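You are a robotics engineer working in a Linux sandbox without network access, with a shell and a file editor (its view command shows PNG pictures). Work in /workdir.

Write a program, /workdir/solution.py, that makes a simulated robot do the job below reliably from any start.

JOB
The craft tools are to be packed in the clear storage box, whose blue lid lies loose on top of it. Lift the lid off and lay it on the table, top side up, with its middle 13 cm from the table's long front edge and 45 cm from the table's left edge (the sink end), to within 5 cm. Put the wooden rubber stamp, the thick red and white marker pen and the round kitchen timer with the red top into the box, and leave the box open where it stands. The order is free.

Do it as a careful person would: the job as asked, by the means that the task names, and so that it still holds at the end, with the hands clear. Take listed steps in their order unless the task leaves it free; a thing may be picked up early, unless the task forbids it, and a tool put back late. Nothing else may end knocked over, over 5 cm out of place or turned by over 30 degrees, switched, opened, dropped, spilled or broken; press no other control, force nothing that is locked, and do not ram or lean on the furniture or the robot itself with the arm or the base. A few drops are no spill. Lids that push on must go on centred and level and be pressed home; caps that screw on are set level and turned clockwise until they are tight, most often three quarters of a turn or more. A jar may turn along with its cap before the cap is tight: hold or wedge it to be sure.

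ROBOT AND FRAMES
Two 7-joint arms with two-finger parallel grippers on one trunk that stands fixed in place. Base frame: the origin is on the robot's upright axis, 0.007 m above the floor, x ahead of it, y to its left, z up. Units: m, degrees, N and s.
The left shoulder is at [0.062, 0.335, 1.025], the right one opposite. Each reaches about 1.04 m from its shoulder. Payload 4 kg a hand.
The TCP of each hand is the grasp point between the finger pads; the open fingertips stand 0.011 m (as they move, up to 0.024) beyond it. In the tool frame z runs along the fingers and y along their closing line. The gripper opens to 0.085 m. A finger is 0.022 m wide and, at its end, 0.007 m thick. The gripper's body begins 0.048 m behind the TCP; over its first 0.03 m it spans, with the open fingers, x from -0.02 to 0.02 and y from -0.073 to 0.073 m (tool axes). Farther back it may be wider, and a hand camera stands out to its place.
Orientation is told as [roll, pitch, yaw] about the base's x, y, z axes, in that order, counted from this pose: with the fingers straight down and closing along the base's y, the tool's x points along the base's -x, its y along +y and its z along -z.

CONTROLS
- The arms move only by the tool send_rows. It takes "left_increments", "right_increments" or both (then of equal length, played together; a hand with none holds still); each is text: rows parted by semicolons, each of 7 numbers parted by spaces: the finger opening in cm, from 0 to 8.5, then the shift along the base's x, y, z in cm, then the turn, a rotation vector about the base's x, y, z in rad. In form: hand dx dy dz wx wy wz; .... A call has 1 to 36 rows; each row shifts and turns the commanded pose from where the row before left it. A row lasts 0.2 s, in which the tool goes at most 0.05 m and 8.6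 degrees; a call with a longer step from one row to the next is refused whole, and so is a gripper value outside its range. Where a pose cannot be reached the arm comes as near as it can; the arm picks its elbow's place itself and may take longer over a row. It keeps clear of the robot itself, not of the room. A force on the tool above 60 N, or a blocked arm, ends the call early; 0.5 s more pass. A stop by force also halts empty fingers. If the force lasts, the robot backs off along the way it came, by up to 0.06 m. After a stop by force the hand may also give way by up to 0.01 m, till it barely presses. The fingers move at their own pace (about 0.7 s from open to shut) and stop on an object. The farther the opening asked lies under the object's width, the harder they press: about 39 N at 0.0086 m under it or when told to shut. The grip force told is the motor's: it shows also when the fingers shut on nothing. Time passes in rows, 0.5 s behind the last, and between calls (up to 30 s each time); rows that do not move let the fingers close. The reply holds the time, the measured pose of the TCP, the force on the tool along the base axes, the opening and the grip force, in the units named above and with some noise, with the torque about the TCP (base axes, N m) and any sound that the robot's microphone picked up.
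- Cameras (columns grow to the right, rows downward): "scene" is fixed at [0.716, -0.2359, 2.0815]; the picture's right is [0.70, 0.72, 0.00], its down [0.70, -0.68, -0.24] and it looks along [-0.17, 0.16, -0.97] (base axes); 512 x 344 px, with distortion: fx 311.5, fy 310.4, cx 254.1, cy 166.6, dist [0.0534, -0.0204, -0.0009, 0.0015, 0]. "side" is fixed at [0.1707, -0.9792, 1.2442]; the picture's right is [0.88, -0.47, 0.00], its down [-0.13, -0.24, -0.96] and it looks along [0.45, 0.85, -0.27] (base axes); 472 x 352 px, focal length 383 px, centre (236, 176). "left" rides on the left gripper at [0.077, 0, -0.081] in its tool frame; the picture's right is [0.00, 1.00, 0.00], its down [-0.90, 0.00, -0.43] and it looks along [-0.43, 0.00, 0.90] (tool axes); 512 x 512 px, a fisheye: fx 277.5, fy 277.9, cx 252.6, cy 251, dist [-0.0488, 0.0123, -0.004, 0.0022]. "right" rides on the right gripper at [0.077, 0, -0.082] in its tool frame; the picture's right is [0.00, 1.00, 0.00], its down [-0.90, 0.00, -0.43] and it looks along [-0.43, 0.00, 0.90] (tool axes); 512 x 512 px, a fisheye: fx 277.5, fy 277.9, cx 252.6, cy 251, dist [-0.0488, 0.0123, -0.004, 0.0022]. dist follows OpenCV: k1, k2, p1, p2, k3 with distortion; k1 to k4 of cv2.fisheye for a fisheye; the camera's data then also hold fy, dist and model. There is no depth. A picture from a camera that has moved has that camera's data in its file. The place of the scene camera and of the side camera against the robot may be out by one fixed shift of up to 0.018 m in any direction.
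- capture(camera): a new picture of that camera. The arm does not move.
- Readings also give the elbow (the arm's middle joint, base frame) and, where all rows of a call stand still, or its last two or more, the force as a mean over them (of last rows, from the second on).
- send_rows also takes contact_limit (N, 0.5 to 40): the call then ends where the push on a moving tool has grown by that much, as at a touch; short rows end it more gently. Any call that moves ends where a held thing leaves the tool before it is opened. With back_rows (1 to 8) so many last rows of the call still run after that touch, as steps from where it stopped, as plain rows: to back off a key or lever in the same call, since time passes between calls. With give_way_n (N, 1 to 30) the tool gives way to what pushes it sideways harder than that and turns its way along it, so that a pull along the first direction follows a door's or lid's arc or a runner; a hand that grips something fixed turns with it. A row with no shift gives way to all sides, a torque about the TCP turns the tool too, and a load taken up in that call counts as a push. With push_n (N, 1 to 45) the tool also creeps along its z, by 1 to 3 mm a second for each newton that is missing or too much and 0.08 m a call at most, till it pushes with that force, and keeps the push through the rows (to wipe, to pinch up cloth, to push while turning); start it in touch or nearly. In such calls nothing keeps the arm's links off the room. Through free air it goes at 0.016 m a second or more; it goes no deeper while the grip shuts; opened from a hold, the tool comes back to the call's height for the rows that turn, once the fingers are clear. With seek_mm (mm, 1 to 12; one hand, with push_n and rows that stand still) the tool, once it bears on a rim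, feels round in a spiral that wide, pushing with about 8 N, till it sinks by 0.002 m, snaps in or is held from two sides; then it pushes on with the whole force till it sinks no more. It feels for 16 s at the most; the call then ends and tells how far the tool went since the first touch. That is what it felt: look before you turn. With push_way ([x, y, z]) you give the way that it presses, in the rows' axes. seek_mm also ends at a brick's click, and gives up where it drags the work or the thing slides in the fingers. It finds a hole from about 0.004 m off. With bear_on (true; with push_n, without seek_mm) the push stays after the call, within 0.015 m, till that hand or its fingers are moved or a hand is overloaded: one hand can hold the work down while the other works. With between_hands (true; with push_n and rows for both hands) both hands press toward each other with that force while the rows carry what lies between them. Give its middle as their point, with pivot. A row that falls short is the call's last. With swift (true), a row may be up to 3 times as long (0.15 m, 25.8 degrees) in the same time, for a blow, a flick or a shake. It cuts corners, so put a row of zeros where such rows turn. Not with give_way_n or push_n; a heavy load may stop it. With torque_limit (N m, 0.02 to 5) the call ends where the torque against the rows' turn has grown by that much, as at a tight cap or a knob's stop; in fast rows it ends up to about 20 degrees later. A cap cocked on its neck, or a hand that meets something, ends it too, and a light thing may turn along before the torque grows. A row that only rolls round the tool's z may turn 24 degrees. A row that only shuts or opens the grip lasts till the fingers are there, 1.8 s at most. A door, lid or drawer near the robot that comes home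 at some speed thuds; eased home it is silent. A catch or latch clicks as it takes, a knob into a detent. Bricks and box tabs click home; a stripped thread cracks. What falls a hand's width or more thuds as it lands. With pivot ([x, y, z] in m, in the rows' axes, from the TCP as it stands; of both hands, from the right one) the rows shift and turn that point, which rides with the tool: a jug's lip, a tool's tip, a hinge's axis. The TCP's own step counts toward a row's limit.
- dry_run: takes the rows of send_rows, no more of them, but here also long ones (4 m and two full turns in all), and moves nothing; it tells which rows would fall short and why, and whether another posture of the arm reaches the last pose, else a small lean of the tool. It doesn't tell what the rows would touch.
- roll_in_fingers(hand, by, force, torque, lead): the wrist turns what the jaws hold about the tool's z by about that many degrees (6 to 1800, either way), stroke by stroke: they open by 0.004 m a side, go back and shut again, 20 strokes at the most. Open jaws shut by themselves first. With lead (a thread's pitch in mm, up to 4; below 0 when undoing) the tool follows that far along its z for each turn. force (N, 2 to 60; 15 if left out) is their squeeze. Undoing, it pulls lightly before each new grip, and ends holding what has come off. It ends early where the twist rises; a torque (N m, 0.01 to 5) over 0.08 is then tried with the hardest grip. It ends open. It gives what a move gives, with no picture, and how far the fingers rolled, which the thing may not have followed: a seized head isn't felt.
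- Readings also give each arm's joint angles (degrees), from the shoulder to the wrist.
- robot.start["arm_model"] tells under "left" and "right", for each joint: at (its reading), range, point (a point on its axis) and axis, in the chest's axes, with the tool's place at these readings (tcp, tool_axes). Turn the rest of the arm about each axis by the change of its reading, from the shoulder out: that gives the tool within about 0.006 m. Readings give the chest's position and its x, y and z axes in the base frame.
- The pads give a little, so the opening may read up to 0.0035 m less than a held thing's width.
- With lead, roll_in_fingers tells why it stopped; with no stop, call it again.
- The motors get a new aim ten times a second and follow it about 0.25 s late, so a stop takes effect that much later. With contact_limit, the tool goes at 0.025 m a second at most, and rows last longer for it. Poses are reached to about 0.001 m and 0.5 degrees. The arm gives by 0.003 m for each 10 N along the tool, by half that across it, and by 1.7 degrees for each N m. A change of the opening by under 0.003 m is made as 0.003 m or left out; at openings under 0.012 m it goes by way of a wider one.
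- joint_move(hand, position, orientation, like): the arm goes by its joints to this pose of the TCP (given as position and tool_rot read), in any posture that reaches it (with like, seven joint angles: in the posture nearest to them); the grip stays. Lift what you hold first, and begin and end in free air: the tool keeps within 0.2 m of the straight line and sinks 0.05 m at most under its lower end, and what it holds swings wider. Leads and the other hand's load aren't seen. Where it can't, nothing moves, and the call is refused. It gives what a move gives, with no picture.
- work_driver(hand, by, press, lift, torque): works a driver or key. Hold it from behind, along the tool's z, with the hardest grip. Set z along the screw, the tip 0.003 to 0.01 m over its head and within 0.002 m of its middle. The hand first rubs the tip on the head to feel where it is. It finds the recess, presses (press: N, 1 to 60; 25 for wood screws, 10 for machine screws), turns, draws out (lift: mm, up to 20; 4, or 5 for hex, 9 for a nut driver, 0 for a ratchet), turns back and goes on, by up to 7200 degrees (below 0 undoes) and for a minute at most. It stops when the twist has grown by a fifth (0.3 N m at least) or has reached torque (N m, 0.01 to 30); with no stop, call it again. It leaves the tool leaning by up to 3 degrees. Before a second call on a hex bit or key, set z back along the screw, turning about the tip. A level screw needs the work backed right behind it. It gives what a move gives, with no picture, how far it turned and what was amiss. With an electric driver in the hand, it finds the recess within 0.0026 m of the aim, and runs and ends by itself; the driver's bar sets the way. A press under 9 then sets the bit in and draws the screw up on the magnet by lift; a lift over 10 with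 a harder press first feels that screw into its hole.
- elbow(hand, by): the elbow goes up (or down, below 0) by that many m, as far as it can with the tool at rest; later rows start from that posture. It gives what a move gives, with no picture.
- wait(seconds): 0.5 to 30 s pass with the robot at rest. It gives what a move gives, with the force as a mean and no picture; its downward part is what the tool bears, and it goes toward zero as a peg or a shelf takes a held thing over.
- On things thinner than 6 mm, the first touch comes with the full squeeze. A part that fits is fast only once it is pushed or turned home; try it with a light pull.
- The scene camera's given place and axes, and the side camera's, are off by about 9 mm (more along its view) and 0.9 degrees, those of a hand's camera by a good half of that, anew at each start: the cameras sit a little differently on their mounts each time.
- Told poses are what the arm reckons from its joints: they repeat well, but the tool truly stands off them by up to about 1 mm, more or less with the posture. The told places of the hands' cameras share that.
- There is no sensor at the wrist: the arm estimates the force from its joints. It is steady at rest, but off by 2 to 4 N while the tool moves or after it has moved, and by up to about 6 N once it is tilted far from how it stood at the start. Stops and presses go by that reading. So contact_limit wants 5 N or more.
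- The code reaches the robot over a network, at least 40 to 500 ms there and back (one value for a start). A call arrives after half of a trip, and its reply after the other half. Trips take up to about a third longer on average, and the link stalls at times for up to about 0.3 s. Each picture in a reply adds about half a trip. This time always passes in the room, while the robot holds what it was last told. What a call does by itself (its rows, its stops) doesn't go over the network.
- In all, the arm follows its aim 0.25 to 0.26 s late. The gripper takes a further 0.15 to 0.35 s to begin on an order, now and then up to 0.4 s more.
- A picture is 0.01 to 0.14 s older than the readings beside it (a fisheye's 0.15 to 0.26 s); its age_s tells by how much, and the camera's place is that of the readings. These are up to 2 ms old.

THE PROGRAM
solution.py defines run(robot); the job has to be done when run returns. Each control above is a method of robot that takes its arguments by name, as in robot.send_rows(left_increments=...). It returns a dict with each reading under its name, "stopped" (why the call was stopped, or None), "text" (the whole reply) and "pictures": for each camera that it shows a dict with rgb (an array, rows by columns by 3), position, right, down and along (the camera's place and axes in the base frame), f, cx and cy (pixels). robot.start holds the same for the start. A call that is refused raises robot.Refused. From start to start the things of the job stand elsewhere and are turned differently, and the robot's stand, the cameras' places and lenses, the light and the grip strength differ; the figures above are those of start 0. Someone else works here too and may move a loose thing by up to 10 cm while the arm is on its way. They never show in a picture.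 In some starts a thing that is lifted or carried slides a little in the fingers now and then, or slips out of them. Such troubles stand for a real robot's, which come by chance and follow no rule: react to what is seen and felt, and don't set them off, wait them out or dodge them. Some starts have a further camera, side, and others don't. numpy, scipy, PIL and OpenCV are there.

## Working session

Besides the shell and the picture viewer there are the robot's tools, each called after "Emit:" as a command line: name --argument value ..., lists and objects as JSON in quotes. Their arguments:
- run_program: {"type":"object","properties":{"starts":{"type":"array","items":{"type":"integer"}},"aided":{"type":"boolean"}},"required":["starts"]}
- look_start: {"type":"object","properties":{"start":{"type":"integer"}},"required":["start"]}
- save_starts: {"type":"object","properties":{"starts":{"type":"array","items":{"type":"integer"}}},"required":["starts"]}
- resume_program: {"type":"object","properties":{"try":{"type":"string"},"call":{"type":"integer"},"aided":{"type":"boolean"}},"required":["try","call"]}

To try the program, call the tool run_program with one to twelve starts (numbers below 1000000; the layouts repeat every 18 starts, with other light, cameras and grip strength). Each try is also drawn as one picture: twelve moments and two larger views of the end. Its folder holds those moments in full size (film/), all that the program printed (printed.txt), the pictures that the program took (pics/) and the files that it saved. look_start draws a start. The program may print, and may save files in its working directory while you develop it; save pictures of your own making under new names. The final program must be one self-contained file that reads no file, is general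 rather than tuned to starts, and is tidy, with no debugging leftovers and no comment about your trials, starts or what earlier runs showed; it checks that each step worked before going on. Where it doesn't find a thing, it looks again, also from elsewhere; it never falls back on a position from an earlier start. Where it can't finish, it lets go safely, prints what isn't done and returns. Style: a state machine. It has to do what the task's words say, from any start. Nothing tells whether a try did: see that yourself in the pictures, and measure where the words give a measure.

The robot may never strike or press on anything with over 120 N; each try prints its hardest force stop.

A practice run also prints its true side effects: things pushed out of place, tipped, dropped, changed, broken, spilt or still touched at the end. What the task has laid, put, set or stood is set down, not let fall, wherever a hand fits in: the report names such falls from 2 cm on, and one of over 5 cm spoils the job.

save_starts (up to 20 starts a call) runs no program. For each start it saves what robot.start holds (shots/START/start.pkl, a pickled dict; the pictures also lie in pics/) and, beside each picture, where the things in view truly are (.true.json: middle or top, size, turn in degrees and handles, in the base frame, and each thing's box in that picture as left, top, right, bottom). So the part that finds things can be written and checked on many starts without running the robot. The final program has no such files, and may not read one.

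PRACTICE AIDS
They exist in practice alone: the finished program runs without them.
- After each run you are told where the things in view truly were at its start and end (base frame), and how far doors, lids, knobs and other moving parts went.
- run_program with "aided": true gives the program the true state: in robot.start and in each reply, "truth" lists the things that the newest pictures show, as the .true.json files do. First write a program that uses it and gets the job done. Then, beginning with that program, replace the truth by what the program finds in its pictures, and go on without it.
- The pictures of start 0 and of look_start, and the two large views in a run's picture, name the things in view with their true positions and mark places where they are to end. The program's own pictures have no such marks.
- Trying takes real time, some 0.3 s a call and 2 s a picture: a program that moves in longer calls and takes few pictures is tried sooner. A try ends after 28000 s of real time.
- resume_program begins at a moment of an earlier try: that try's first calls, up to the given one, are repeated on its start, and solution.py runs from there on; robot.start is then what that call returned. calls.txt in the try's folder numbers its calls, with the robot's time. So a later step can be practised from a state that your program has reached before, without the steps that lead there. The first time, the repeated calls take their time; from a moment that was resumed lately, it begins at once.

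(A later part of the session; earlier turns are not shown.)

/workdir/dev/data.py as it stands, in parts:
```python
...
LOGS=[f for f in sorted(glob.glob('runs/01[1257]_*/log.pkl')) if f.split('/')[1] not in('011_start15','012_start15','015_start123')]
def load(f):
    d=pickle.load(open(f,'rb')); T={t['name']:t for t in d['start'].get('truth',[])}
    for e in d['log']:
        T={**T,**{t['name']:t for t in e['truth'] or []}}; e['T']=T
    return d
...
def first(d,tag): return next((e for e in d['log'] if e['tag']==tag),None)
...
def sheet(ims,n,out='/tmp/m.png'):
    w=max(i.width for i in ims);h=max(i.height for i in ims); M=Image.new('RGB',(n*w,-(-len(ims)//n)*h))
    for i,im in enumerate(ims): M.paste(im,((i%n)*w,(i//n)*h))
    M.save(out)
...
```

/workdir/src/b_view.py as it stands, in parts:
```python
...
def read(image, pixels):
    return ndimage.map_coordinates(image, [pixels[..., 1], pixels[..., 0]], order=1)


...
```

```bash
cd /workdir && cat src/c_sizes.py src/c2_rr.py src/c3_tools.py src/d_find.py src/d2_things.py
```

```text
# --------------------------------------------------- the things of the job

# Lid: x along its length.  Box: y along its length.  Both from their underside.
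LID_HALF, LID_CORNER, LID_HEIGHT = np.array([0.200, 0.145]), 0.045, 0.0235
BOX_HALF, BOX_CORNER, BOX_HEIGHT = np.array([0.1405, 0.1955]), 0.042, 0.242
BOX_WALL_INSET = [0.036, 0.011]
BOX_FLOOR_HALF = np.array([0.055, 0.095])
BOX_FILLING = 0.04
BOX_SLOTS = {"marker pen": 0.0, "kitchen timer": -0.08, "rubber stamp": 0.08}

# Table: from its front left corner, x away from the robot, y to the left.
LID_GOAL = np.array([0.13, -0.45, 0.0])

TRAVEL_HEIGHT = BOX_HEIGHT + 0.095
NEAR_HEIGHT = 0.085
RELEASE_GAP = 0.018


def rounded_rectangle(half_x, half_y, radius, spacing=0.008):
    """Points, tangents and outward normals round a level rectangle with round corners."""
    points, normals = [], []
    for quarter in range(4):
        out, along = ((half_x, half_y), (half_y, half_x))[quarter % 2]
        side = np.arange(radius - along, along - radius, spacing)
        arc = yawed(np.arange(0, np.pi / 2, spacing / radius))[..., 0]
        corner = [out - radius, along - radius, 0] + radius * arc
        axes = yawed(quarter * np.pi / 2).T
        points.append(np.vstack([grid([out], side, [0]), corner]) @ axes)
        normals.append(np.vstack([grid([1], 0 * side, [0]), arc]) @ axes)
    normals = np.vstack(normals)
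    return np.vstack(points), np.cross(UP, normals), normals


Part = namedtuple("Part", "points red")
Rest = namedtuple("Rest", "parts balls grip width tip_height any_way")


def turned_part(profile, red=False):
    """A round part, from its heights and radii in millimetres."""
    ring = yawed(np.arange(0, 360, 12) * DEG)[..., 0]
    return Part(np.vstack([height * UP + radius * ring for height, radius in profile]) / 1000, red)


def resting(shape, tilt, grip, width, tip_height, roll=0):
    """One way in which a shape can stand or lie, and where on its axis it is then gripped."""
    parts, balls = shape
    axes = turn([0, tilt * DEG, 0]) @ yawed(roll * DEG)
    lowest = min((part.points @ axes[2]).min() for part in parts)
    pose = Pose(-np.r_[grip * axes[:2, 2], lowest], axes)
    return Rest([Part(part.points @ axes.T + pose.point, part.red) for part in parts],
                balls_at(pose, np.array(balls) / 1000), pose.point + grip * axes[:, 2],
                width, tip_height, any_way=tilt % 180 == 0)


# Each shape stands along z: its convex parts, and balls (in millimetres) that cover it.
MARKER = ([turned_part([(0, 7.5), (7, 8)], red=True),
           turned_part([(7, 8.5), (84, 8.5)]),
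           turned_part([(85, 9), (135, 9)], red=True)],
          [(0, 0, height, 12) for height in np.linspace(9, 126, 9)])
TIMER = ([turned_part([(0, 27), (4, 31), (35, 31)]),
          turned_part([(36, 31.5), (50, 31.5)]),
          turned_part([(50, 31), (53, 30), (58, 26), (62, 18)], red=True)],
         [(0, 0, 20, 36), (0, 0, 38, 34)])
STAMP = ([Part(grid([-31, 31], [-15, 15], [4, 20]) / 1000, False),
          Part(grid([-31, 31], [-15, 15], [19.5, 20]) / 1000, False),
          turned_part([(20, 9), (36, 7.5)]),
          turned_part([(38, 8), (52, 12), (62, 13.5), (70, 12), (76, 8), (78, 3)])],
         [(-18, 0, 11, 21), (18, 0, 11, 21), (0, 0, 40, 13), (0, 0, 64, 15)])

# The tools in the order of packing, each with its usual rest first.
RESTS = {
    "marker pen": [resting(MARKER, 90, 0.068, 0.018, 0.002)],
    "kitchen timer": [resting(TIMER, 0, 0.022, 0.062, 0.006),
                      resting(TIMER, 50, 0.022, 0.062, 0.008),
                      resting(TIMER, 90, 0.022, 0.062, 0.008),
                      resting(TIMER, 135, 0.024, 0.062, 0.012),
                      resting(TIMER, 180, 0.018, 0.062, 0.022)],
    "rubber stamp": [resting(STAMP, 0, 0.062, 0.027, 0.032),
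                     resting(STAMP, 92, 0.013, 0.062, 0.003, roll=90),
                     resting(STAMP, 90, 0.013, 0.030, 0.008),
                     resting(STAMP, 114, 0.013, 0.030, 0.008)],
}


class Thing(namedtuple("Thing", "name rest place fit")):
    """A tool at a place; fit tells how well the pictures bear that out."""

    def balls(self):
        return balls_at(Pose(self.place[:3], yawed(self.place[3])), self.rest.balls)


# ------------------------------------------- finding lid, box and table

def slab_trace(view, places, half, corner, low, high):
    """The silhouette of a level slab with round corners, seen from above."""
    points, tangents, normals = placed(places, *rounded_rectangle(*(half - 0.001), corner, 0.015))
    facing = ((view.eye - points) * normals).sum(-1, keepdims=True) > 0
    return view.trace(points + np.where(facing, low, high) * UP, tangents)


def slab_corners(place, half, corner, low, high):
    outline = to_base(place, rounded_rectangle(*half, corner)[0])
    return np.vstack([outline + low * UP, outline + high * UP])


def spot_lid(views, places):
    """The one of many places where a blue patch is most like the lid, and how much so."""
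    inside = grid(spread(0.17, 0.085), spread(0.12, 0.06), [LID_HEIGHT])
    outside = rounded_rectangle(*(LID_HALF + 0.025), LID_CORNER, 0.08)[0] + LID_HEIGHT * UP
    values = sum(view.colour("blue", placed(places, inside)[0]).mean(1)
                 - view.colour("blue", placed(places, outside)[0]).mean(1) for view in views)
    return places[values.argmax()], values.max() / (2 * len(views))


def fit_lid(views, guess, reach=0.04, rise=0.03):
    """The lid's place near a guess, and how well its outline fits."""
    def score(places, blur):
        total = 0
        for view in views:
            trace = slab_trace(view, places, LID_HALF, LID_CORNER, 0, LID_HEIGHT - 0.0015)
            total += (trace.match(blur) + trace.step("blue", 2 + 3 * blur)).mean(1) / 2
        return total / len(views)

    changes = grid(spread(reach, 0.01), spread(reach, 0.01), spread(rise, 0.01), spread(0.08, 0.04))
    return search(score, guess + changes, [0.004, 0.004, 0.004 * (rise > 0), 0.015], tries=1)


def fit_box(views, guess, reach=0.06):
    """The box's place near a guess, and how well its rim fits."""
    def score(places, blur):
        total = 0
        for view in views:
            trace = slab_trace(view, places, BOX_HALF, BOX_CORNER, BOX_HEIGHT - 0.009, BOX_HEIGHT)
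            total += (trace.match(blur) - 0.5 * trace.match(blur, aside=4 + blur)).mean(1)
        return total / len(views)

    changes = grid(spread(reach, 0.006), spread(reach, 0.006), [0], spread(2 * reach, 0.03))
    return search(score, guess + changes, [0.002, 0.002, 0, 0.01])


def fit_table(views, box):
    """The table's front left corner, and how well the weaker of the two edges fits."""
    def match(places, segment, blur):
        edge = placed(places, *strokes([segment], 60))
        seen = np.array([view.sees(edge[0]).mean(1) for view in views]) + 1e-6
        found = np.array([view.trace(*edge).match(blur).mean(1) for view in views]) / seen
        return np.exp((seen * np.log(np.maximum(found, 0.03))).sum(0) / seen.sum(0))

    def front(places, blur):
        return match(places, [(0, -0.6, 0), (0, 0.7, 0)], blur)

    def left(ways, blur):
        corners = np.c_[to_base(edge, ways * [0, 1, 0]), np.full(len(ways), edge[3])]
        return match(corners, [(0.01, 0, 0), (0.28, 0, 0)], blur)

    changes = grid(np.arange(-0.3, -0.06, 0.004), [0], [0], spread(20 * DEG, 0.7 * DEG))
    edge, front_fit = search(front, box + changes, [0.002, 0, 0, 0.005], tries=5)
    way, left_fit = search(left, grid(np.arange(0.55, 1.2, 0.003)), [0.002], tries=5)
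    return np.r_[to_base(edge, [0, way[0], 0]), edge[3]], (front_fit, left_fit)


# ------------------------------------------------------- finding the tools

def silhouette(view, rest, place):
    """Pixels on the visible outlines of the parts, the way along each, and which are red."""
    parts = [(to_base(place, part.points), part.red) for part in rest.parts]
    parts.sort(key=lambda part: np.linalg.norm(part[0].mean(0) - view.eye))
    found, nearer = [], []
    for points, red in parts:
        hull = cv2.convexHull(view.project(points).astype(np.float32), clockwise=True)[:, 0]
        sides = np.roll(hull, -1, 0) - hull
        lengths = np.linalg.norm(sides, axis=1) + 1e-9
        ends = np.cumsum(lengths)
        count = int(ends[-1] * np.linalg.norm(points[0] - view.eye) / view.focal[0] / 0.006) + 1
        marks = (np.arange(count) + 0.5) * ends[-1] / count
        side = np.searchsorted(ends, marks)
        pixels = hull[side] + sides[side] * (1 - (ends[side] - marks) / lengths[side])[:, None]
        shown = np.ones(count, bool)
        for corners, outward in nearer:
            shown &= ((pixels[:, None] - corners) * outward).sum(-1).max(1) > 1
        found.append(np.c_[pixels, sides[side], np.full(count, red)][shown])
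        nearer.append((hull, unit(sides)[:, ::-1] * [-1, 1]))
    found = np.vstack(found)
    return found[:, :2], found[:, 2:4], found[:, 4] > 0


def likeness(views, rest, places, blur):
    """For many places near each other, how well the views show a tool that rests there."""
    total, weight = np.zeros((2, len(places)))
    for yaw in np.unique(places[:, 3]):
        rows = places[:, 3] == yaw
        for view in views:
            pixels, ways, red = silhouette(view, rest, places[rows].mean(0))
            shifts = view.project(places[rows, :3] + 0.03 * UP)
            trace = Trace(view, pixels + (shifts - shifts.mean(0))[:, None], ways)
            value = trace.match(blur).mean(1)
            stray = read(view.maps["red"], trace.pixels - 3 * trace.right)[:, ~red]
            if any(part.red for part in rest.parts):
                value = (value + trace.step("red", 2 + blur)[:, red].sum(1) / max(red.sum(), 12)) / 2
            total[rows] += value - stray.sum(1) / len(red) / 2
            weight[rows] += read(view.clear, trace.pixels).mean(1)
    return total / np.maximum(weight, 0.4 + 0.4 * len(views))


def fit_thing(views, name, spot, reach, rests):
    """The tool as it fits best within reach of a spot."""
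    things = []
    for rest in rests:
        size = np.linalg.norm(rest.balls[:, :2], axis=1).max()
        turn_step = 0 if size < 0.001 else min(0.008 / size, 15 * DEG)
        yaws = np.arange(0, np.pi * (2 - rest.any_way), turn_step) if turn_step else [0]
        places = np.r_[spot, 0] + grid(spread(reach, 0.005), spread(reach, 0.005), [0], yaws)
        fit = search(partial(likeness, views, rest), places, [0.002, 0.002, 0, turn_step / 3], tries=2)
        things.append(Thing(name, rest, *fit))
    return max(things, key=lambda thing: thing.fit)


def busy_spots(views, points, count):
    """Those of the points at which the views have most edges that run all ways."""
    total, weight = 0, 0
    for view in views:
        busy = ndimage.gaussian_filter(np.abs(view.edges(1.5)) ** 2, 8) - np.abs(
            ndimage.gaussian_filter(view.edges(1.5) * np.abs(view.edges(1.5)), 8))
        total += np.sqrt(np.maximum(read(busy * view.clear, view.project(points + 0.025 * UP)), 0))
        weight += view.sees(points + 0.025 * UP)
    values, spots = total / np.maximum(weight, 0.4 + 0.4 * len(views)), []
    while len(spots) < count and values.max() > 0:
        spots.append(points[values.argmax()])
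        values[np.linalg.norm(points - spots[-1], axis=1) < 0.045] = 0
    return spots
```

```bash
cd /workdir && cat src/e_arm.py src/f_plan.py
```

```text
# -------------------------------------------------------------------- arms

class Arm:
    """Moves one arm and takes the pictures of its camera."""

    def __init__(self, robot, hand, readings):
        self.robot, self.hand, self.readings = robot, hand, readings
        self.asked_opening = WIDE_OPEN
        self.mount = np.zeros(4)

    @property
    def pose(self):
        angles = Rotation.from_euler("xyz", self.readings[self.hand + "_tool_rot"], degrees=True)
        return Pose(np.array(self.readings[self.hand + "_position"], float),
                    angles.as_matrix() @ FINGERS_DOWN)

    @property
    def opening(self):
        return self.readings[self.hand + "_opening"]

    @property
    def holding(self):
        return self.asked_opening == 0 and self.opening > 0.005

    def _rows(self, poses, step, swing):
        rows, last = [], self.pose
        for pose in poses:
            shift, twist = pose.point - last.point, turn_between(last.axes, pose.axes)
            count = int(max(np.linalg.norm(shift) / step, np.linalg.norm(twist) / swing)) + 1
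            rows += [np.r_[100 * shift, twist] / count] * count
            last = pose
        return rows

    def _increments(self, rows):
        lines = [" ".join("%.5f" % n for n in [100 * self.asked_opening, *row]) for row in rows]
        return {self.hand + "_increments": "; ".join(lines)}

    def _send(self, rows, **options):
        for first in range(0, len(rows), 36):
            reply = self.robot.send_rows(**self._increments(rows[first:first + 36]), **options)
            self.readings.update(reply)
            if reply["stopped"]:
                return reply["stopped"]
        return None

    def is_at(self, pose, slack=0.006):
        return (np.linalg.norm(self.pose.point - pose.point) < slack
                and np.linalg.norm(turn_between(self.pose.axes, pose.axes)) < 10 * slack)

    def can_follow(self, poses):
        reply = self.robot.dry_run(**self._increments(self._rows(poses, np.inf, np.inf)))
        return "fall short" not in reply["text"]

    def follow(self, poses, step=0.04, swing=8 * DEG, slack=0.02):
        """Goes through the poses in free air and comes to rest at the last."""
        stopped = self._send(self._rows(poses, step, swing) + [np.zeros(6)])
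        if stopped or not self.is_at(poses[-1], slack):
            raise Setback("the %s hand did not arrive: %s" % (self.hand, stopped or "out of reach"))

    def feel_along(self, poses, force=8):
        """Goes slowly through the poses; tells whether something stopped the hand."""
        return bool(self._send(self._rows(poses, 0.004, 2 * DEG), contact_limit=force))

    def swing_to(self, pose, wrist_back=False):
        """Goes by the joints to a pose high above the table, and brings the elbow up."""
        angles = Rotation.from_matrix(pose.axes @ FINGERS_DOWN).as_euler("xyz", degrees=True)
        self.readings.update(self.robot.joint_move(
            hand=self.hand, position=pose.point.tolist(), orientation=angles.tolist(),
            like=(posture(self.hand, pose, wrist_back) / DEG).tolist()))
        if not self.is_at(pose, 0.02):
            raise Setback("the %s arm did not get into its posture" % self.hand)

    def set_opening(self, opening):
        self.asked_opening = min(opening, WIDE_OPEN)
        self._send([np.zeros(6)] * 2)

    def shot(self, picture=None):
        """A picture of the hand's camera, with the pose and the opening of the hand."""
        if picture is None:
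            picture = self.robot.capture(camera=self.hand)["pictures"][self.hand]
        return dict(picture=picture, tool=self.pose, opening=self.opening)

    def look(self):
        return View(mount=self.mount, **self.shot())

    def way_to(self, goal):
        return way_between(self.hand, self.pose, goal)


def way_between(hand, start, goal, count=6):
    """Poses along a straight line; the hand spins so that its camera never faces the robot."""
    spins = [np.arctan2(pose.axes[1, 0], pose.axes[0, 0]) for pose in (start, goal)]
    leans = [turn_between(downward(spin), pose.axes) for spin, pose in zip(spins, (start, goal))]
    poses = []
    for part in np.arange(1, count) / count:
        point, spin, lean = [(1 - part) * a + part * b
                             for a, b in ((start.point, goal.point), spins, leans)]
        poses.append(leaned_to_reach(hand, Pose(point, turn(lean) @ downward(spin))))
    return poses + [goal]


def viewpoint(hand, eye, tilt=22 * DEG):
    """A pose from which the hand's camera looks down from about the given place."""
    axes = downward(0.0, tilt)
    return leaned_to_reach(hand, Pose(np.array(eye) - axes @ [0.077, 0, -0.081], axes))


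def raised(pose, height):
    """The same pose at another height."""
    return Pose(np.r_[pose.point[:2], height], pose.axes)


def shifted(pose, shift):
    return Pose(pose.point + shift, pose.axes)


# ------------------------------------------------------- plans for the lid

def wrist_room(pose):
    """How much room the left wrist has from the robot's own shoulders, post and plate."""
    wrist = wrist_of(pose)
    rooms = [np.linalg.norm(wrist - SHOULDER["left"]) - 0.26,
             np.linalg.norm(wrist[:2] - SHOULDER["right"][:2]) - 0.155,
             wrist[0] - np.interp(wrist[1], [-0.08, -0.04, 0.3, 0.5], [-0.005, 0.025, 0.025, -0.3])]
    if wrist[2] < 0.88:
        rooms.append(max(wrist[0] - 0.21, wrist[1] - 0.53))
    if wrist[1] < 0:
        rooms.append(0.5 * (111 * DEG - posture("left", pose)[5]))
    return min(rooms)


def lid_hold(lid, aside, slant, depth, dip=0.0):
    """The left hand at the lid's near end, with the TCP that deep past the edge."""
    point = to_base(lid, [depth - LID_HALF[0], aside, LID_HEIGHT / 2])
    return Pose(point, level(lid[3] + slant, dip))


def full_depth(slant):
    """The depth at which the lid's edge all but meets the palm; only then is it held level."""
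    return 0.048 * np.cos(slant) - 0.02 * abs(np.sin(slant)) - 0.004


def finger_depth(slant):
    """How far the fingertips reach past the lid's edge in a full grip."""
    return full_depth(slant) + 0.022 * np.cos(slant) + 0.011 * abs(np.sin(slant))


def lid_sag(slant):
    """How far the lid's far end can sag, till its panel rests on the lower fingertip."""
    return 2 * LID_HALF[0] * np.sin(np.arctan2(0.02, finger_depth(slant)))


def roomy_lid_hold(lid, aside, slant, depth, dip=0.0, room=0.0):
    """The nearest pose at that depth that leaves the wrist so much room."""
    changes = grid(spread(0.2, 0.01), spread(40 * DEG, 2 * DEG))
    for change in sorted(changes, key=lambda change: np.hypot(*change * [1, 0.3])):
        pose = lid_hold(lid, aside + change[0], slant + change[1], depth, dip)
        if wrist_room(pose) >= room:
            return pose
    raise Setback("the lid is too near to the robot")


def choose_lid_hold(lid):
    """Where along the near end, and at what slant, the hand takes the lid."""
    def cost(choice):
        aside, slant = choice
        room = wrist_room(lid_hold(lid, aside, slant, full_depth(slant)))
        lever = aside * np.cos(slant) + 0.17 * np.sin(slant)
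        return 100 * max(0.005 - room, 0) + abs(slant) + 8 * abs(lever)
    return min(grid(spread(0.07, 0.01), spread(40 * DEG, 2 * DEG)), key=cost)


def moved_along(pose, start, end):
    """The pose of a hand whose load has gone from one place to another."""
    return Pose(to_base(end, to_local(start, pose.point)), yawed(end[3] - start[3]) @ pose.axes)


def backed_off(pose):
    return shifted(pose, -0.085 * pose.axes[:, 2])


def choose_lid_rest(table, box, lid, hold):
    """A place at the goal that leaves room for the lid, the lower finger and the wrist."""
    outline = rounded_rectangle(*LID_HALF, LID_CORNER)[0]

    def place(choice):
        return np.r_[to_base(table, LID_GOAL + [*choice[:2], 0]), table[3] + choice[2]]

    def cost(choice):
        pose = moved_along(hold, lid, place(choice))
        to_box = rectangle_distance(to_local(box, to_base(place(choice), outline)),
                                    *BOX_HALF, BOX_CORNER).min()
        to_table = -to_local(table, pose.point + 0.026 * pose.axes[:, 2])[0]
        room = min(map(wrist_room, (pose, backed_off(pose), shifted(pose, 0.14 * UP))))
        lacks = np.maximum([0.02 - to_box, 0.02 - to_table, -room], 0)
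        return lacks @ [3, 2, 10] + np.hypot(*choice[:2]) + 0.02 * abs(choice[2])

    choices = grid([-0.012, -0.02], [0, 0.008, 0.016, 0.024], np.arange(-60, -3, 2) * DEG)
    return place(min(choices, key=cost))


def way_round_shoulder(start, goal, count=12):
    """Poses of the level left hand on which its wrist passes in front of the shoulder."""
    poses, twist = [], turn_between(start.axes, goal.axes)
    for part in np.arange(1, count) / count:
        axes = turn(part * twist) @ start.axes
        wrist = (1 - part) * wrist_of(start) + part * wrist_of(goal) - SHOULDER["left"]
        lacking = 0.27 ** 2 - wrist[1] ** 2 - wrist[2] ** 2
        if lacking > 0:
            wrist[0] = max(wrist[0], np.sqrt(lacking))
        poses.append(Pose(SHOULDER["left"] + wrist + HAND_LENGTH * axes[:, 2], axes))
    return poses + [goal]


# ----------------------------------------------------- plans for the tools

Approach = namedtuple("Approach", "cost room end near high")


def box_distance(box, points):
    """Distance to the walls and the rim of the box, from inside or outside."""
    local = to_local(box, points)
    height = local[..., 2]
    aside = rectangle_distance(local, *BOX_HALF, BOX_CORNER)
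    inset = np.interp(height, [0, BOX_HEIGHT], BOX_WALL_INSET)
    wall = np.hypot(aside + inset, np.maximum(height - BOX_HEIGHT, 0)) - 0.004
    rim = np.hypot(aside + 0.007, height - BOX_HEIGHT + 0.008) - 0.010
    return np.minimum(wall, rim)


def free_room(poses, balls, box, others):
    """For each of many poses, the least gap from the balls to the box and the other things."""
    centres = poses.point[:, None] + balls[:, :3] @ poses.axes.transpose(0, 2, 1)
    gaps = box_distance(box, centres)
    for thing in others:
        for ball in thing.balls():
            gaps = np.minimum(gaps, np.linalg.norm(centres - ball[:3], axis=-1) - ball[3])
    return (gaps - balls[:, 3]).min(1)


def best_approach(ends, costs, balls, box, others, drift):
    """The best of many end poses of the right hand, with a way down to it from above the rim."""
    wrists = wrist_of(ends) - SHOULDER["right"]
    spins = np.arctan2(ends.axes[:, 1, 0], ends.axes[:, 0, 0])
    rolls = np.abs(spins - np.arctan2(wrists[:, 1], wrists[:, 0]))
    usable = ((np.linalg.norm(wrists, axis=1) < FULL_REACH - 0.004)
              & (np.maximum(rolls, np.abs(spins)) < 150 * DEG))
    if not usable.any():
        return None
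    ends = Pose(ends.point[usable], ends.axes[usable])
    near = ends.point + NEAR_HEIGHT * UP
    high = ends.point * [1, 1, 0] + drift + (box[2] + TRAVEL_HEIGHT) * UP
    points = [ends.point + (near - ends.point) * part for part in (0.33, 0.67, 1)]
    points += [near + (high - near) * part for part in np.arange(1, 7) / 6]
    way = [ends] + [leaned_to_reach("right", Pose(point, ends.axes)) for point in points]
    room = np.min([free_room(poses, balls, box, others) for poses in way], 0)
    costs = costs[usable] + 0.1 * rolls[usable] + 4 * np.exp(-room / 0.01)
    best = costs.argmin()
    stops = [Pose(poses.point[best], poses.axes[best]) for poses in (way[0], way[3], way[-1])]
    return Approach(costs[best], room[best], *stops)


def grip_pose(thing, axes):
    """The pose in which the fingers, standing that way, close on the thing."""
    rest = thing.rest
    lowest = 0.011 * abs(axes[2, 0]) + (rest.width / 2 + 0.012) * abs(axes[2, 1])
    beyond = (rest.grip[2] - rest.tip_height - lowest) / -axes[2, 2]
    return Pose(to_base(thing.place, rest.grip) + (beyond - tip_length(rest.width)) * axes[:, 2], axes)


def plan_take(thing, lean, box, others):
    """How the right hand, leaning that way, comes down on the thing."""
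    rest = thing.rest
    spins = np.arange(0, 360, 10) * DEG if rest.any_way else thing.place[3] + np.array([0, np.pi])
    ends = Pose(*map(np.array, zip(*[grip_pose(thing, downward(spin, *lean)) for spin in spins])))
    costs = np.full(len(spins), 1.5 * lean[0] ** 2 + 3 * abs(lean[1]) + 15 * lean[1] ** 2)
    local = to_local(box, thing.place[:3])
    away = unit(np.r_[local[:2] - np.clip(local[:2], -0.8 * BOX_HALF, 0.8 * BOX_HALF), 0])
    drift = yawed(box[3]) @ away * max(0.13 - rectangle_distance(local, *BOX_HALF, BOX_CORNER), 0)
    return best_approach(ends, costs, hand_balls(rest.opening), box, others, drift)


def plan_put(thing, hold, box, packed, step=0.02):
    """Where in the box the thing, taken in that pose, is set down."""
    balls = thing.balls()
    middle = np.r_[balls[:, :2].mean(0), thing.place[2]]
    choices = grid(spread(0.04, step), spread(0.08, step), np.arange(0, 360, 20) * DEG)
    spots = to_base(box, np.c_[choices[:, :2], np.full(len(choices), BOX_FILLING)])
    turns = yawed(choices[:, 2])
    ends = Pose(spots + turns @ (hold.point - middle), turns @ hold.axes)
    lying = spots[:, None] + (balls[:, :3] - middle) @ turns.transpose(0, 2, 1)
    outside = rectangle_distance(to_local(box, lying), *BOX_FLOOR_HALF, 0).max(1)
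    costs = 60 * np.maximum(outside, 0) + 8 * np.abs(choices[:, 1] - BOX_SLOTS[thing.name])
    balls[:, :3] = (balls[:, :3] - hold.point) @ hold.axes
    balls = np.vstack([balls, hand_balls(min(thing.rest.width + RELEASE_GAP, WIDE_OPEN))])
    return best_approach(ends, costs, balls, box, packed, np.zeros(3))


def choose_take(thing, box, others, packed):
    """The way of taking the thing that serves best both on the table and in the box."""
    leans = grid([0, 10, 20, 30, -10, -20], [0, -7, 7, -14, 14]) * DEG
    takes = filter(None, (plan_take(thing, lean, box, others) for lean in leans))
    best, least = None, np.inf
    for take in sorted(takes, key=lambda plan: plan.cost):
        put = take.cost < least and plan_put(thing, take.end, box, packed, step=0.04)
        if put and take.cost + put.cost < least:
            best, least = take, take.cost + put.cost
    return best
```

```bash
cd /workdir && cat dev/job1.py dev/data.py dev/t_spots.py; cat dev/build_aided.sh
```

```text
import pickle
Rest=namedtuple('Rest','grip width opening tip_height any_way balls')
RESTS={'kitchen timer':Rest(np.array([0,0,0.024]),0.062,0.085,0.010,True,np.array([[0,0,0.018,0.034],[0,0,0.038,0.034]])),
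'rubber stamp':Rest(np.array([0,0,0.064]),0.026,0.065,0.040,True,np.array([[-0.018,0,0.01,0.02],[0.018,0,0.01,0.02],[0,0,0.04,0.013],[0,0,0.064,0.015]])),
'marker pen':Rest(np.array([0,0,0.009]),0.018,0.05,0.002,False,np.array([[x,0,0.009,0.012] for x in np.linspace(-0.058,0.058,9)]))}
class Thing:
    def __init__(s,name,place): s.name=name; s.place=place; s.rest=RESTS[name]
    def balls(s): return np.c_[to_base(s.place,s.rest.balls[:,:3]),s.rest.balls[:,3]]
class Spy:
    def __init__(s,r): s.r=r; s.start=r.start; s.Refused=r.Refused; s.T={}; s.read=dict(r.start); s.log=[]; s.note(r.start); s.tag='start'; s.n=0
    def note(s,rep):
        for t in rep.get('truth',[]): s.T[t['name']]=t
    def __getattr__(s,name):
        def call(**kw):
            rep=getattr(s.r,name)(**kw); s.n+=1; s.note(rep); s.read.update(rep)
            if name=='capture':
                c=kw['camera']; s.log.append(dict(tag=s.tag,camera=c,picture=rep['pictures'][c],truth=rep.get('truth'),read={k:v for k,v in s.read.items() if k.startswith(c)}))
            elif name!='dry_run':
                h=kw.get('hand') or ('left' if 'left_increments' in kw else 'right')
                t={t['name']:t for t in rep.get('truth',[])}.get(getattr(s,'watch',''),{})
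                print(s.n,s.tag,h[0],rep['time_s'],rep[h+'_position'],'F',rep[h+'_wrist_force'],rep[h+'_opening'],rep[h+'_grasp_force'],t.get('centre'),t.get('yaw'),t.get('tilt'),(rep['stopped'] or '')[:90],[ (k,v) for k,v in rep.items() if 'sound' in k or 'heard' in k or 'micro' in k] or '')
            return rep
        return call
    def place(s,n):
        t=s.T[n]; y=t['yaw']*DEG
        if n=='storage box': y+=np.pi/2
        return np.array([*t['centre'][:2],t['foot_top_z'][0],wrap(y,np.pi)])
def run(robot):
    r=Spy(robot)
    try: job(r)
    except (Setback,robot.Refused) as e: print('FAIL',e)
    finally:
        pickle.dump(dict(log=r.log,start=r.start),open('log.pkl','wb')); print(' '*2500)
def job(r):
    rd=dict(r.start); L=Arm(r,'left',rd); R=Arm(r,'right',rd)
    lid=r.place('box lid'); box=r.place('storage box'); r.watch='box lid'
    r.tag='R1'; R.swing_to(viewpoint('right',[lid[0]-0.17,lid[1]-0.25,1.33])); R.shot()
    r.tag='R2'; R.follow(R.way_to(viewpoint('right',[lid[0]+0.04,-0.5,1.22]))); R.shot()
    r.tag='L1'; L.swing_to(viewpoint('left',[lid[0]-0.17,lid[1]+0.22,1.33])); L.shot()
    r.tag='L2'; L.follow(L.way_to(viewpoint('left',[lid[0]+0.05,lid[1]+0.40,1.28]))); L.shot()
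    r.tag='L3'; L.follow(L.way_to(viewpoint('left',[lid[0]-0.12,0.72,1.28]))); L.shot()
    r.tag='L4'; L.follow(L.way_to(viewpoint('left',[lid[0]-0.20,lid[1]+0.0,1.33]))); L.shot()
    leaf=r.T.get('wooden table leaf'); print('leaf',leaf)
    if leaf is None: leaf=dict(top=[box[0],0.1,box[2]],yaw=-90)
    table=np.array([*leaf['top'],wrap((leaf['yaw']+90)*DEG,np.pi)]); table[:3]=to_base(table,[-0.15,0.83,0])
    lid=r.place('box lid'); box=r.place('storage box')
    aside,slant=choose_lid_hold(lid); print('hold',aside,slant/DEG)
    r.tag='pre'; L.swing_to(Pose(np.array([0.45,0.06,lid[2]+0.18]),level(0)),True)
    for room in (0,0.005,0.01,0.02,0.03,0.04,0.05):
        pre=roomy_lid_hold(lid,aside,slant,-0.02,25*DEG,room)
        way=way_round_shoulder(L.pose,shifted(pre,0.1*UP),4)+[shifted(pre,0.07*UP)]
        ok=L.can_follow(way+[pre]); print('room',room,wrist_of(pre),ok)
        if ok: break
    L.follow(way); L.shot(); print(rd['left_joint angles'])
    L.follow([pre]); r.tag='edge'; L.shot()
    if np.linalg.norm(lid[:2]-r.place('box lid')[:2])>0.004: print('MOVED lid',lid,r.place('box lid'))
    lid=r.place('box lid'); box=r.place('storage box')
    over=LID_HALF[0]-BOX_HALF[0]+to_local(lid,box[:3])[0]; lack=finger_depth(slant)+0.008-over; print('overhang',over,lack)
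    H=lambda *ds:[roomy_lid_hold(lid,aside,slant,d) for d in ds]
    if lack>0:
        c=H(0.002-lack)[0]
        r.tag='draw'; L.follow([shifted(c,lack*yawed(lid[3])[:,0])],0.012); L.set_opening(0); L.follow([c],0.008); L.set_opening(0.06); L.shot(); lid=r.place('box lid')
    r.tag='grip'; L.follow(H(0.005,full_depth(slant)/2+.003,full_depth(slant)),0.01); L.set_opening(0); hold=L.pose
    rest=choose_lid_rest(table,box,lid,hold); print('rest',rest,to_local(table,rest[:3]),(rest[3]-table[3])/DEG)
    end=moved_along(hold,lid,rest); hz=hold.point[2]+lid_sag(slant)+0.035
    r.tag='lift'; L.follow([shifted(hold,0.05*UP),shifted(raised(hold,hz),[max(0.05-wrist_of(hold)[0],0),0,0])],0.012); L.shot()
    wide=shifted(end,[0,0.035,0.21])
    r.tag='carry'; L.follow(way_round_shoulder(L.pose,raised(wide,hz)),0.03,5*DEG)
    L.follow([wide,shifted(end,0.14*UP)],0.025); L.shot(); L.follow([shifted(end,0.04*UP)],0.01)
    r.tag='lay'; L.feel_along([raised(end,end.point[2]+0.001)],10); L.set_opening(0.06); L.follow([backed_off(L.pose)],0.015)
    b=shifted(L.pose,[0,0.08,0]); hd=np.arctan2(b.axes[1,2],b.axes[0,2])
    L.follow([raised(b,table[2]+0.09),Pose(np.r_[b.point[:2],table[2]+0.3],level(hd,45*DEG))]); r.tag='laid'; L.shot()
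    box=r.place('storage box')
    r.tag='B1'; R.follow(R.way_to(viewpoint('right',[box[0]-0.08,box[1]-0.1,1.3]))); R.shot()
    r.tag='B2'; R.follow(R.way_to(viewpoint('right',[box[0]-0.02,box[1]-0.32,1.23]))); R.shot()
    todo=list(BOX_SLOTS); packed=[]
    for attempt in range(6):
        if not todo: break
        th={n:Thing(n,r.place(n)) for n in todo}
        plans={n:choose_take(th[n],box,[th[m] for m in todo if m!=n],packed) for n in todo}
        n=min(todo,key=lambda n:(-min(plans[n].room,0.012),todo.index(n))); take=plans[n]; r.watch=n
        print('take',n,take.end.axes[:,2].round(2),take.room,take.cost,r.T[n])
        others=[th[m] for m in todo if m!=n]
        R.asked_opening=WIDE_OPEN
        r.tag='high '+n; R.follow(R.way_to(take.high)); R.shot()
        if np.linalg.norm(r.place(n)[:2]-th[n].place[:2])>0.005: print('MOVED high'); continue
        r.tag='near '+n; R.follow(R.way_to(take.near)); R.shot()
        if np.linalg.norm(r.place(n)[:2]-th[n].place[:2])>0.005: print('MOVED near'); R.follow(R.way_to(take.high)); continue
        R.set_opening(th[n].rest.opening)
        r.tag='down '+n; R.feel_along([take.end]); R.set_opening(0); hold=R.pose
        put=plan_put(th[n],hold,box,packed); print('put',put.room,put.cost,to_local(box,put.end.point))
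        try:
            r.tag='lift '+n; R.follow([take.near],0.02); R.shot(); R.follow(R.way_to(take.high),0.03)
            r.tag='carry '+n; R.follow(R.way_to(put.high),0.03); R.shot(); R.follow(R.way_to(put.near)+[raised(put.end,put.end.point[2]+0.025)],0.03)
            r.tag='put '+n; R.feel_along([raised(put.end,put.end.point[2]-0.04)]); at=R.pose
            R.set_opening(th[n].rest.width+RELEASE_GAP); R.follow([put.near],0.02); r.tag='done '+n; R.shot(); R.follow(R.way_to(put.high))
        except Setback as e:
            print('SETBACK',e); r.tag='lost '+n; R.shot(); R.follow([leaned_to_reach('right',raised(R.pose,box[2]+TRAVEL_HEIGHT))]); R.set_opening(WIDE_OPEN); R.shot(); r.capture(camera='scene'); print(r.T[n])
        p=r.place(n)
        if rectangle_distance(to_local(box,p[:3]),*BOX_HALF,0)<-0.03: todo.remove(n); packed.append(Thing(n,p))
    R.asked_opening=WIDE_OPEN
    r.tag='end'; R.follow(R.way_to(viewpoint('right',[box[0]-0.02,box[1]-0.05,1.25]))); R.shot()
    print('todo',todo)
import glob,pickle,sys,time,os
for _f in sorted(glob.glob('src/[a-f]*.py')): exec(open(_f).read())
np.set_printoptions(precision=1,suppress=True,linewidth=220)
from PIL import Image,ImageDraw
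LOGS=[f for f in sorted(glob.glob('runs/01[1257]_*/log.pkl')) if f.split('/')[1] not in('011_start15','012_start15','015_start123')]
def load(f):
    d=pickle.load(open(f,'rb')); T={t['name']:t for t in d['start'].get('truth',[])}
    for e in d['log']:
        T={**T,**{t['name']:t for t in e['truth'] or []}}; e['T']=T
    return d
def tool_of(read,h): return Pose(np.array(read[h+'_position']),Rotation.from_euler('xyz',read[h+'_tool_rot'],degrees=True).as_matrix()@FINGERS_DOWN)
def shot_of(e):
    h=e['camera']; return Shot(e['picture'],tool_of(e['read'],h),e['read'][h+'_opening'])
def view_of(e,mounts=None):
    if e['camera'] in('scene','side'): return View(e['picture'])
    return hand_view(shot_of(e),mounts[e['camera']] if mounts else np.zeros(4))
def first(d,tag): return next((e for e in d['log'] if e['tag']==tag),None)
def place_of(t):
    y=t['yaw']*DEG
    if t['name']=='storage box': y+=np.pi/2
    return np.array([*t['centre'][:2],t['foot_top_z'][0],wrap(y,np.pi)])
def crop(rgb,px,r,size):
    return Image.fromarray(rgb).crop((int(px[0])-r,int(px[1])-r,int(px[0])+r,int(px[1])+r)).resize((size,size),Image.BICUBIC)
def sheet(ims,n,out='/tmp/m.png'):
    w=max(i.width for i in ims);h=max(i.height for i in ims); M=Image.new('RGB',(n*w,-(-len(ims)//n)*h))
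    for i,im in enumerate(ims): M.paste(im,((i%n)*w,(i//n)*h))
    M.save(out)
def dots(v,sets,scale=1):
    im=Image.fromarray(v.rgb); im=im.resize((int(im.width*scale),int(im.height*scale)),Image.BICUBIC); dr=ImageDraw.Draw(im)
    for pts,c in sets:
        for p in (v.project(np.asarray(pts).reshape(-1,3))+0.5)*scale-0.5: dr.point((round(p[0]),round(p[1])),c)
    return im
def mounts_of(f,d):
    c=f.replace('log.pkl','mounts.pkl')
    if not os.path.exists(c):
        pickle.dump({h:find_mount([shot_of(first(d,t)) for t in tags]) for h,tags in (('left',['L1','L3']),('right',['R1','R2']))},open(c,'wb'))
    return pickle.load(open(c,'rb'))
def heat(A,k=8):
    A=np.asarray(A); return Image.fromarray(cv2.applyColorMap((np.clip(A/A.max(),0,1)*255).astype(np.uint8),cv2.COLORMAP_JET)[...,::-1]).resize((A.shape[1]*k,A.shape[0]*k),0)

def err(a,b): return np.r_[(a-b)[:3]*1000,wrap(a[3]-b[3],np.pi)/DEG]
def table_of(d):
    leaf=d['log'][-1]['T']['wooden table leaf']; t=np.array([*leaf['top'],wrap((leaf['yaw']+90)*DEG,np.pi)]); t[:3]=to_base(t,[-0.15,0.83,0]); return t
def box_solid(box): return np.vstack([slab_corners(box,BOX_HALF,BOX_CORNER,BOX_HEIGHT,BOX_HEIGHT),slab_corners(box,BOX_HALF-.03,BOX_CORNER,0,0)])
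exec(open('dev/data.py').read())
ims=[]
for f in LOGS:
    d=load(f); m=mounts_of(f,d); tb=table_of(d); T=first(d,'B2')['T']; box=place_of(T['storage box'])
    vs=[view_of(first(d,t),m).without(solid=box_solid(box)) for t in('B2','R2','R1')]
    pts=to_base(tb,grid(np.arange(0.01,0.30,0.006),np.arange(-1.64,-0.9,0.006),[0])); pts=pts[rectangle_distance(to_local(box,pts),*BOX_HALF,0)>0]
    t0=time.time(); sp=np.array(busy_spots(vs,pts,16)); t1=time.time(); out=[]
    for n in RESTS:
        ds=np.abs(sp[:,:2]-T[n]['centre'][:2]).max(1); k=np.argmax(ds<0.035) if ds.min()<0.035 else ds.argmin(); out.append('%s #%d %.0f'%(n[:3],k,ds[k]*1000))
    print(f[9:-8],out,round(t1-t0,2))
cat src/a_base.py src/b_view.py src/c_sizes.py src/c2_rr.py src/e_arm.py src/f_plan.py dev/job1.py > solution.py
```

```bash
cd /workdir && cat > dev/t_show.py <<'E'
exec(open('dev/data.py').read())
f=LOGS[int(sys.argv[1])]; d=load(f); print(f,[e['tag'] for e in d['log']])
sheet([Image.fromarray(first(d,t)['picture']['rgb']) for t in sys.argv[2:]],3)
E
python dev/t_show.py 3 R1 R2 B2 "high marker pen" "near rubber stamp" end; nproc; python - <<'E'
exec(open('/workdir/dev/data.py').read())
for i,f in enumerate(LOGS): print(i,f)
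E
```

```text
runs/012_start1/log.pkl ['R1', 'R2', 'L1', 'L2', 'L3', 'L4', 'pre', 'edge', 'lift', 'carry', 'laid', 'B1', 'B2', 'high marker pen', 'near marker pen', 'lift marker pen', 'carry marker pen', 'done marker pen', 'high kitchen timer', 'near kitchen timer', 'lift kitchen timer', 'carry kitchen timer', 'done kitchen timer', 'high rubber stamp', 'near rubber stamp', 'lift rubber stamp', 'carry rubber stamp', 'done rubber stamp', 'end']
2
0 runs/011_start0/log.pkl
1 runs/011_start14/log.pkl
2 runs/011_start16/log.pkl
3 runs/012_start1/log.pkl
4 runs/012_start2/log.pkl
5 runs/012_start3/log.pkl
6 runs/012_start4/log.pkl
7 runs/012_start5/log.pkl
8 runs/015_start24/log.pkl
9 runs/015_start25/log.pkl
10 runs/015_start26/log.pkl
11 runs/015_start27/log.pkl
12 runs/015_start28/log.pkl
13 runs/015_start29/log.pkl
14 runs/015_start30/log.pkl
15 runs/015_start31/log.pkl
16 runs/015_start35/log.pkl
17 runs/017_start123/log.pkl
18 runs/017_start15/log.pkl
19 runs/017_start22/log.pkl
```

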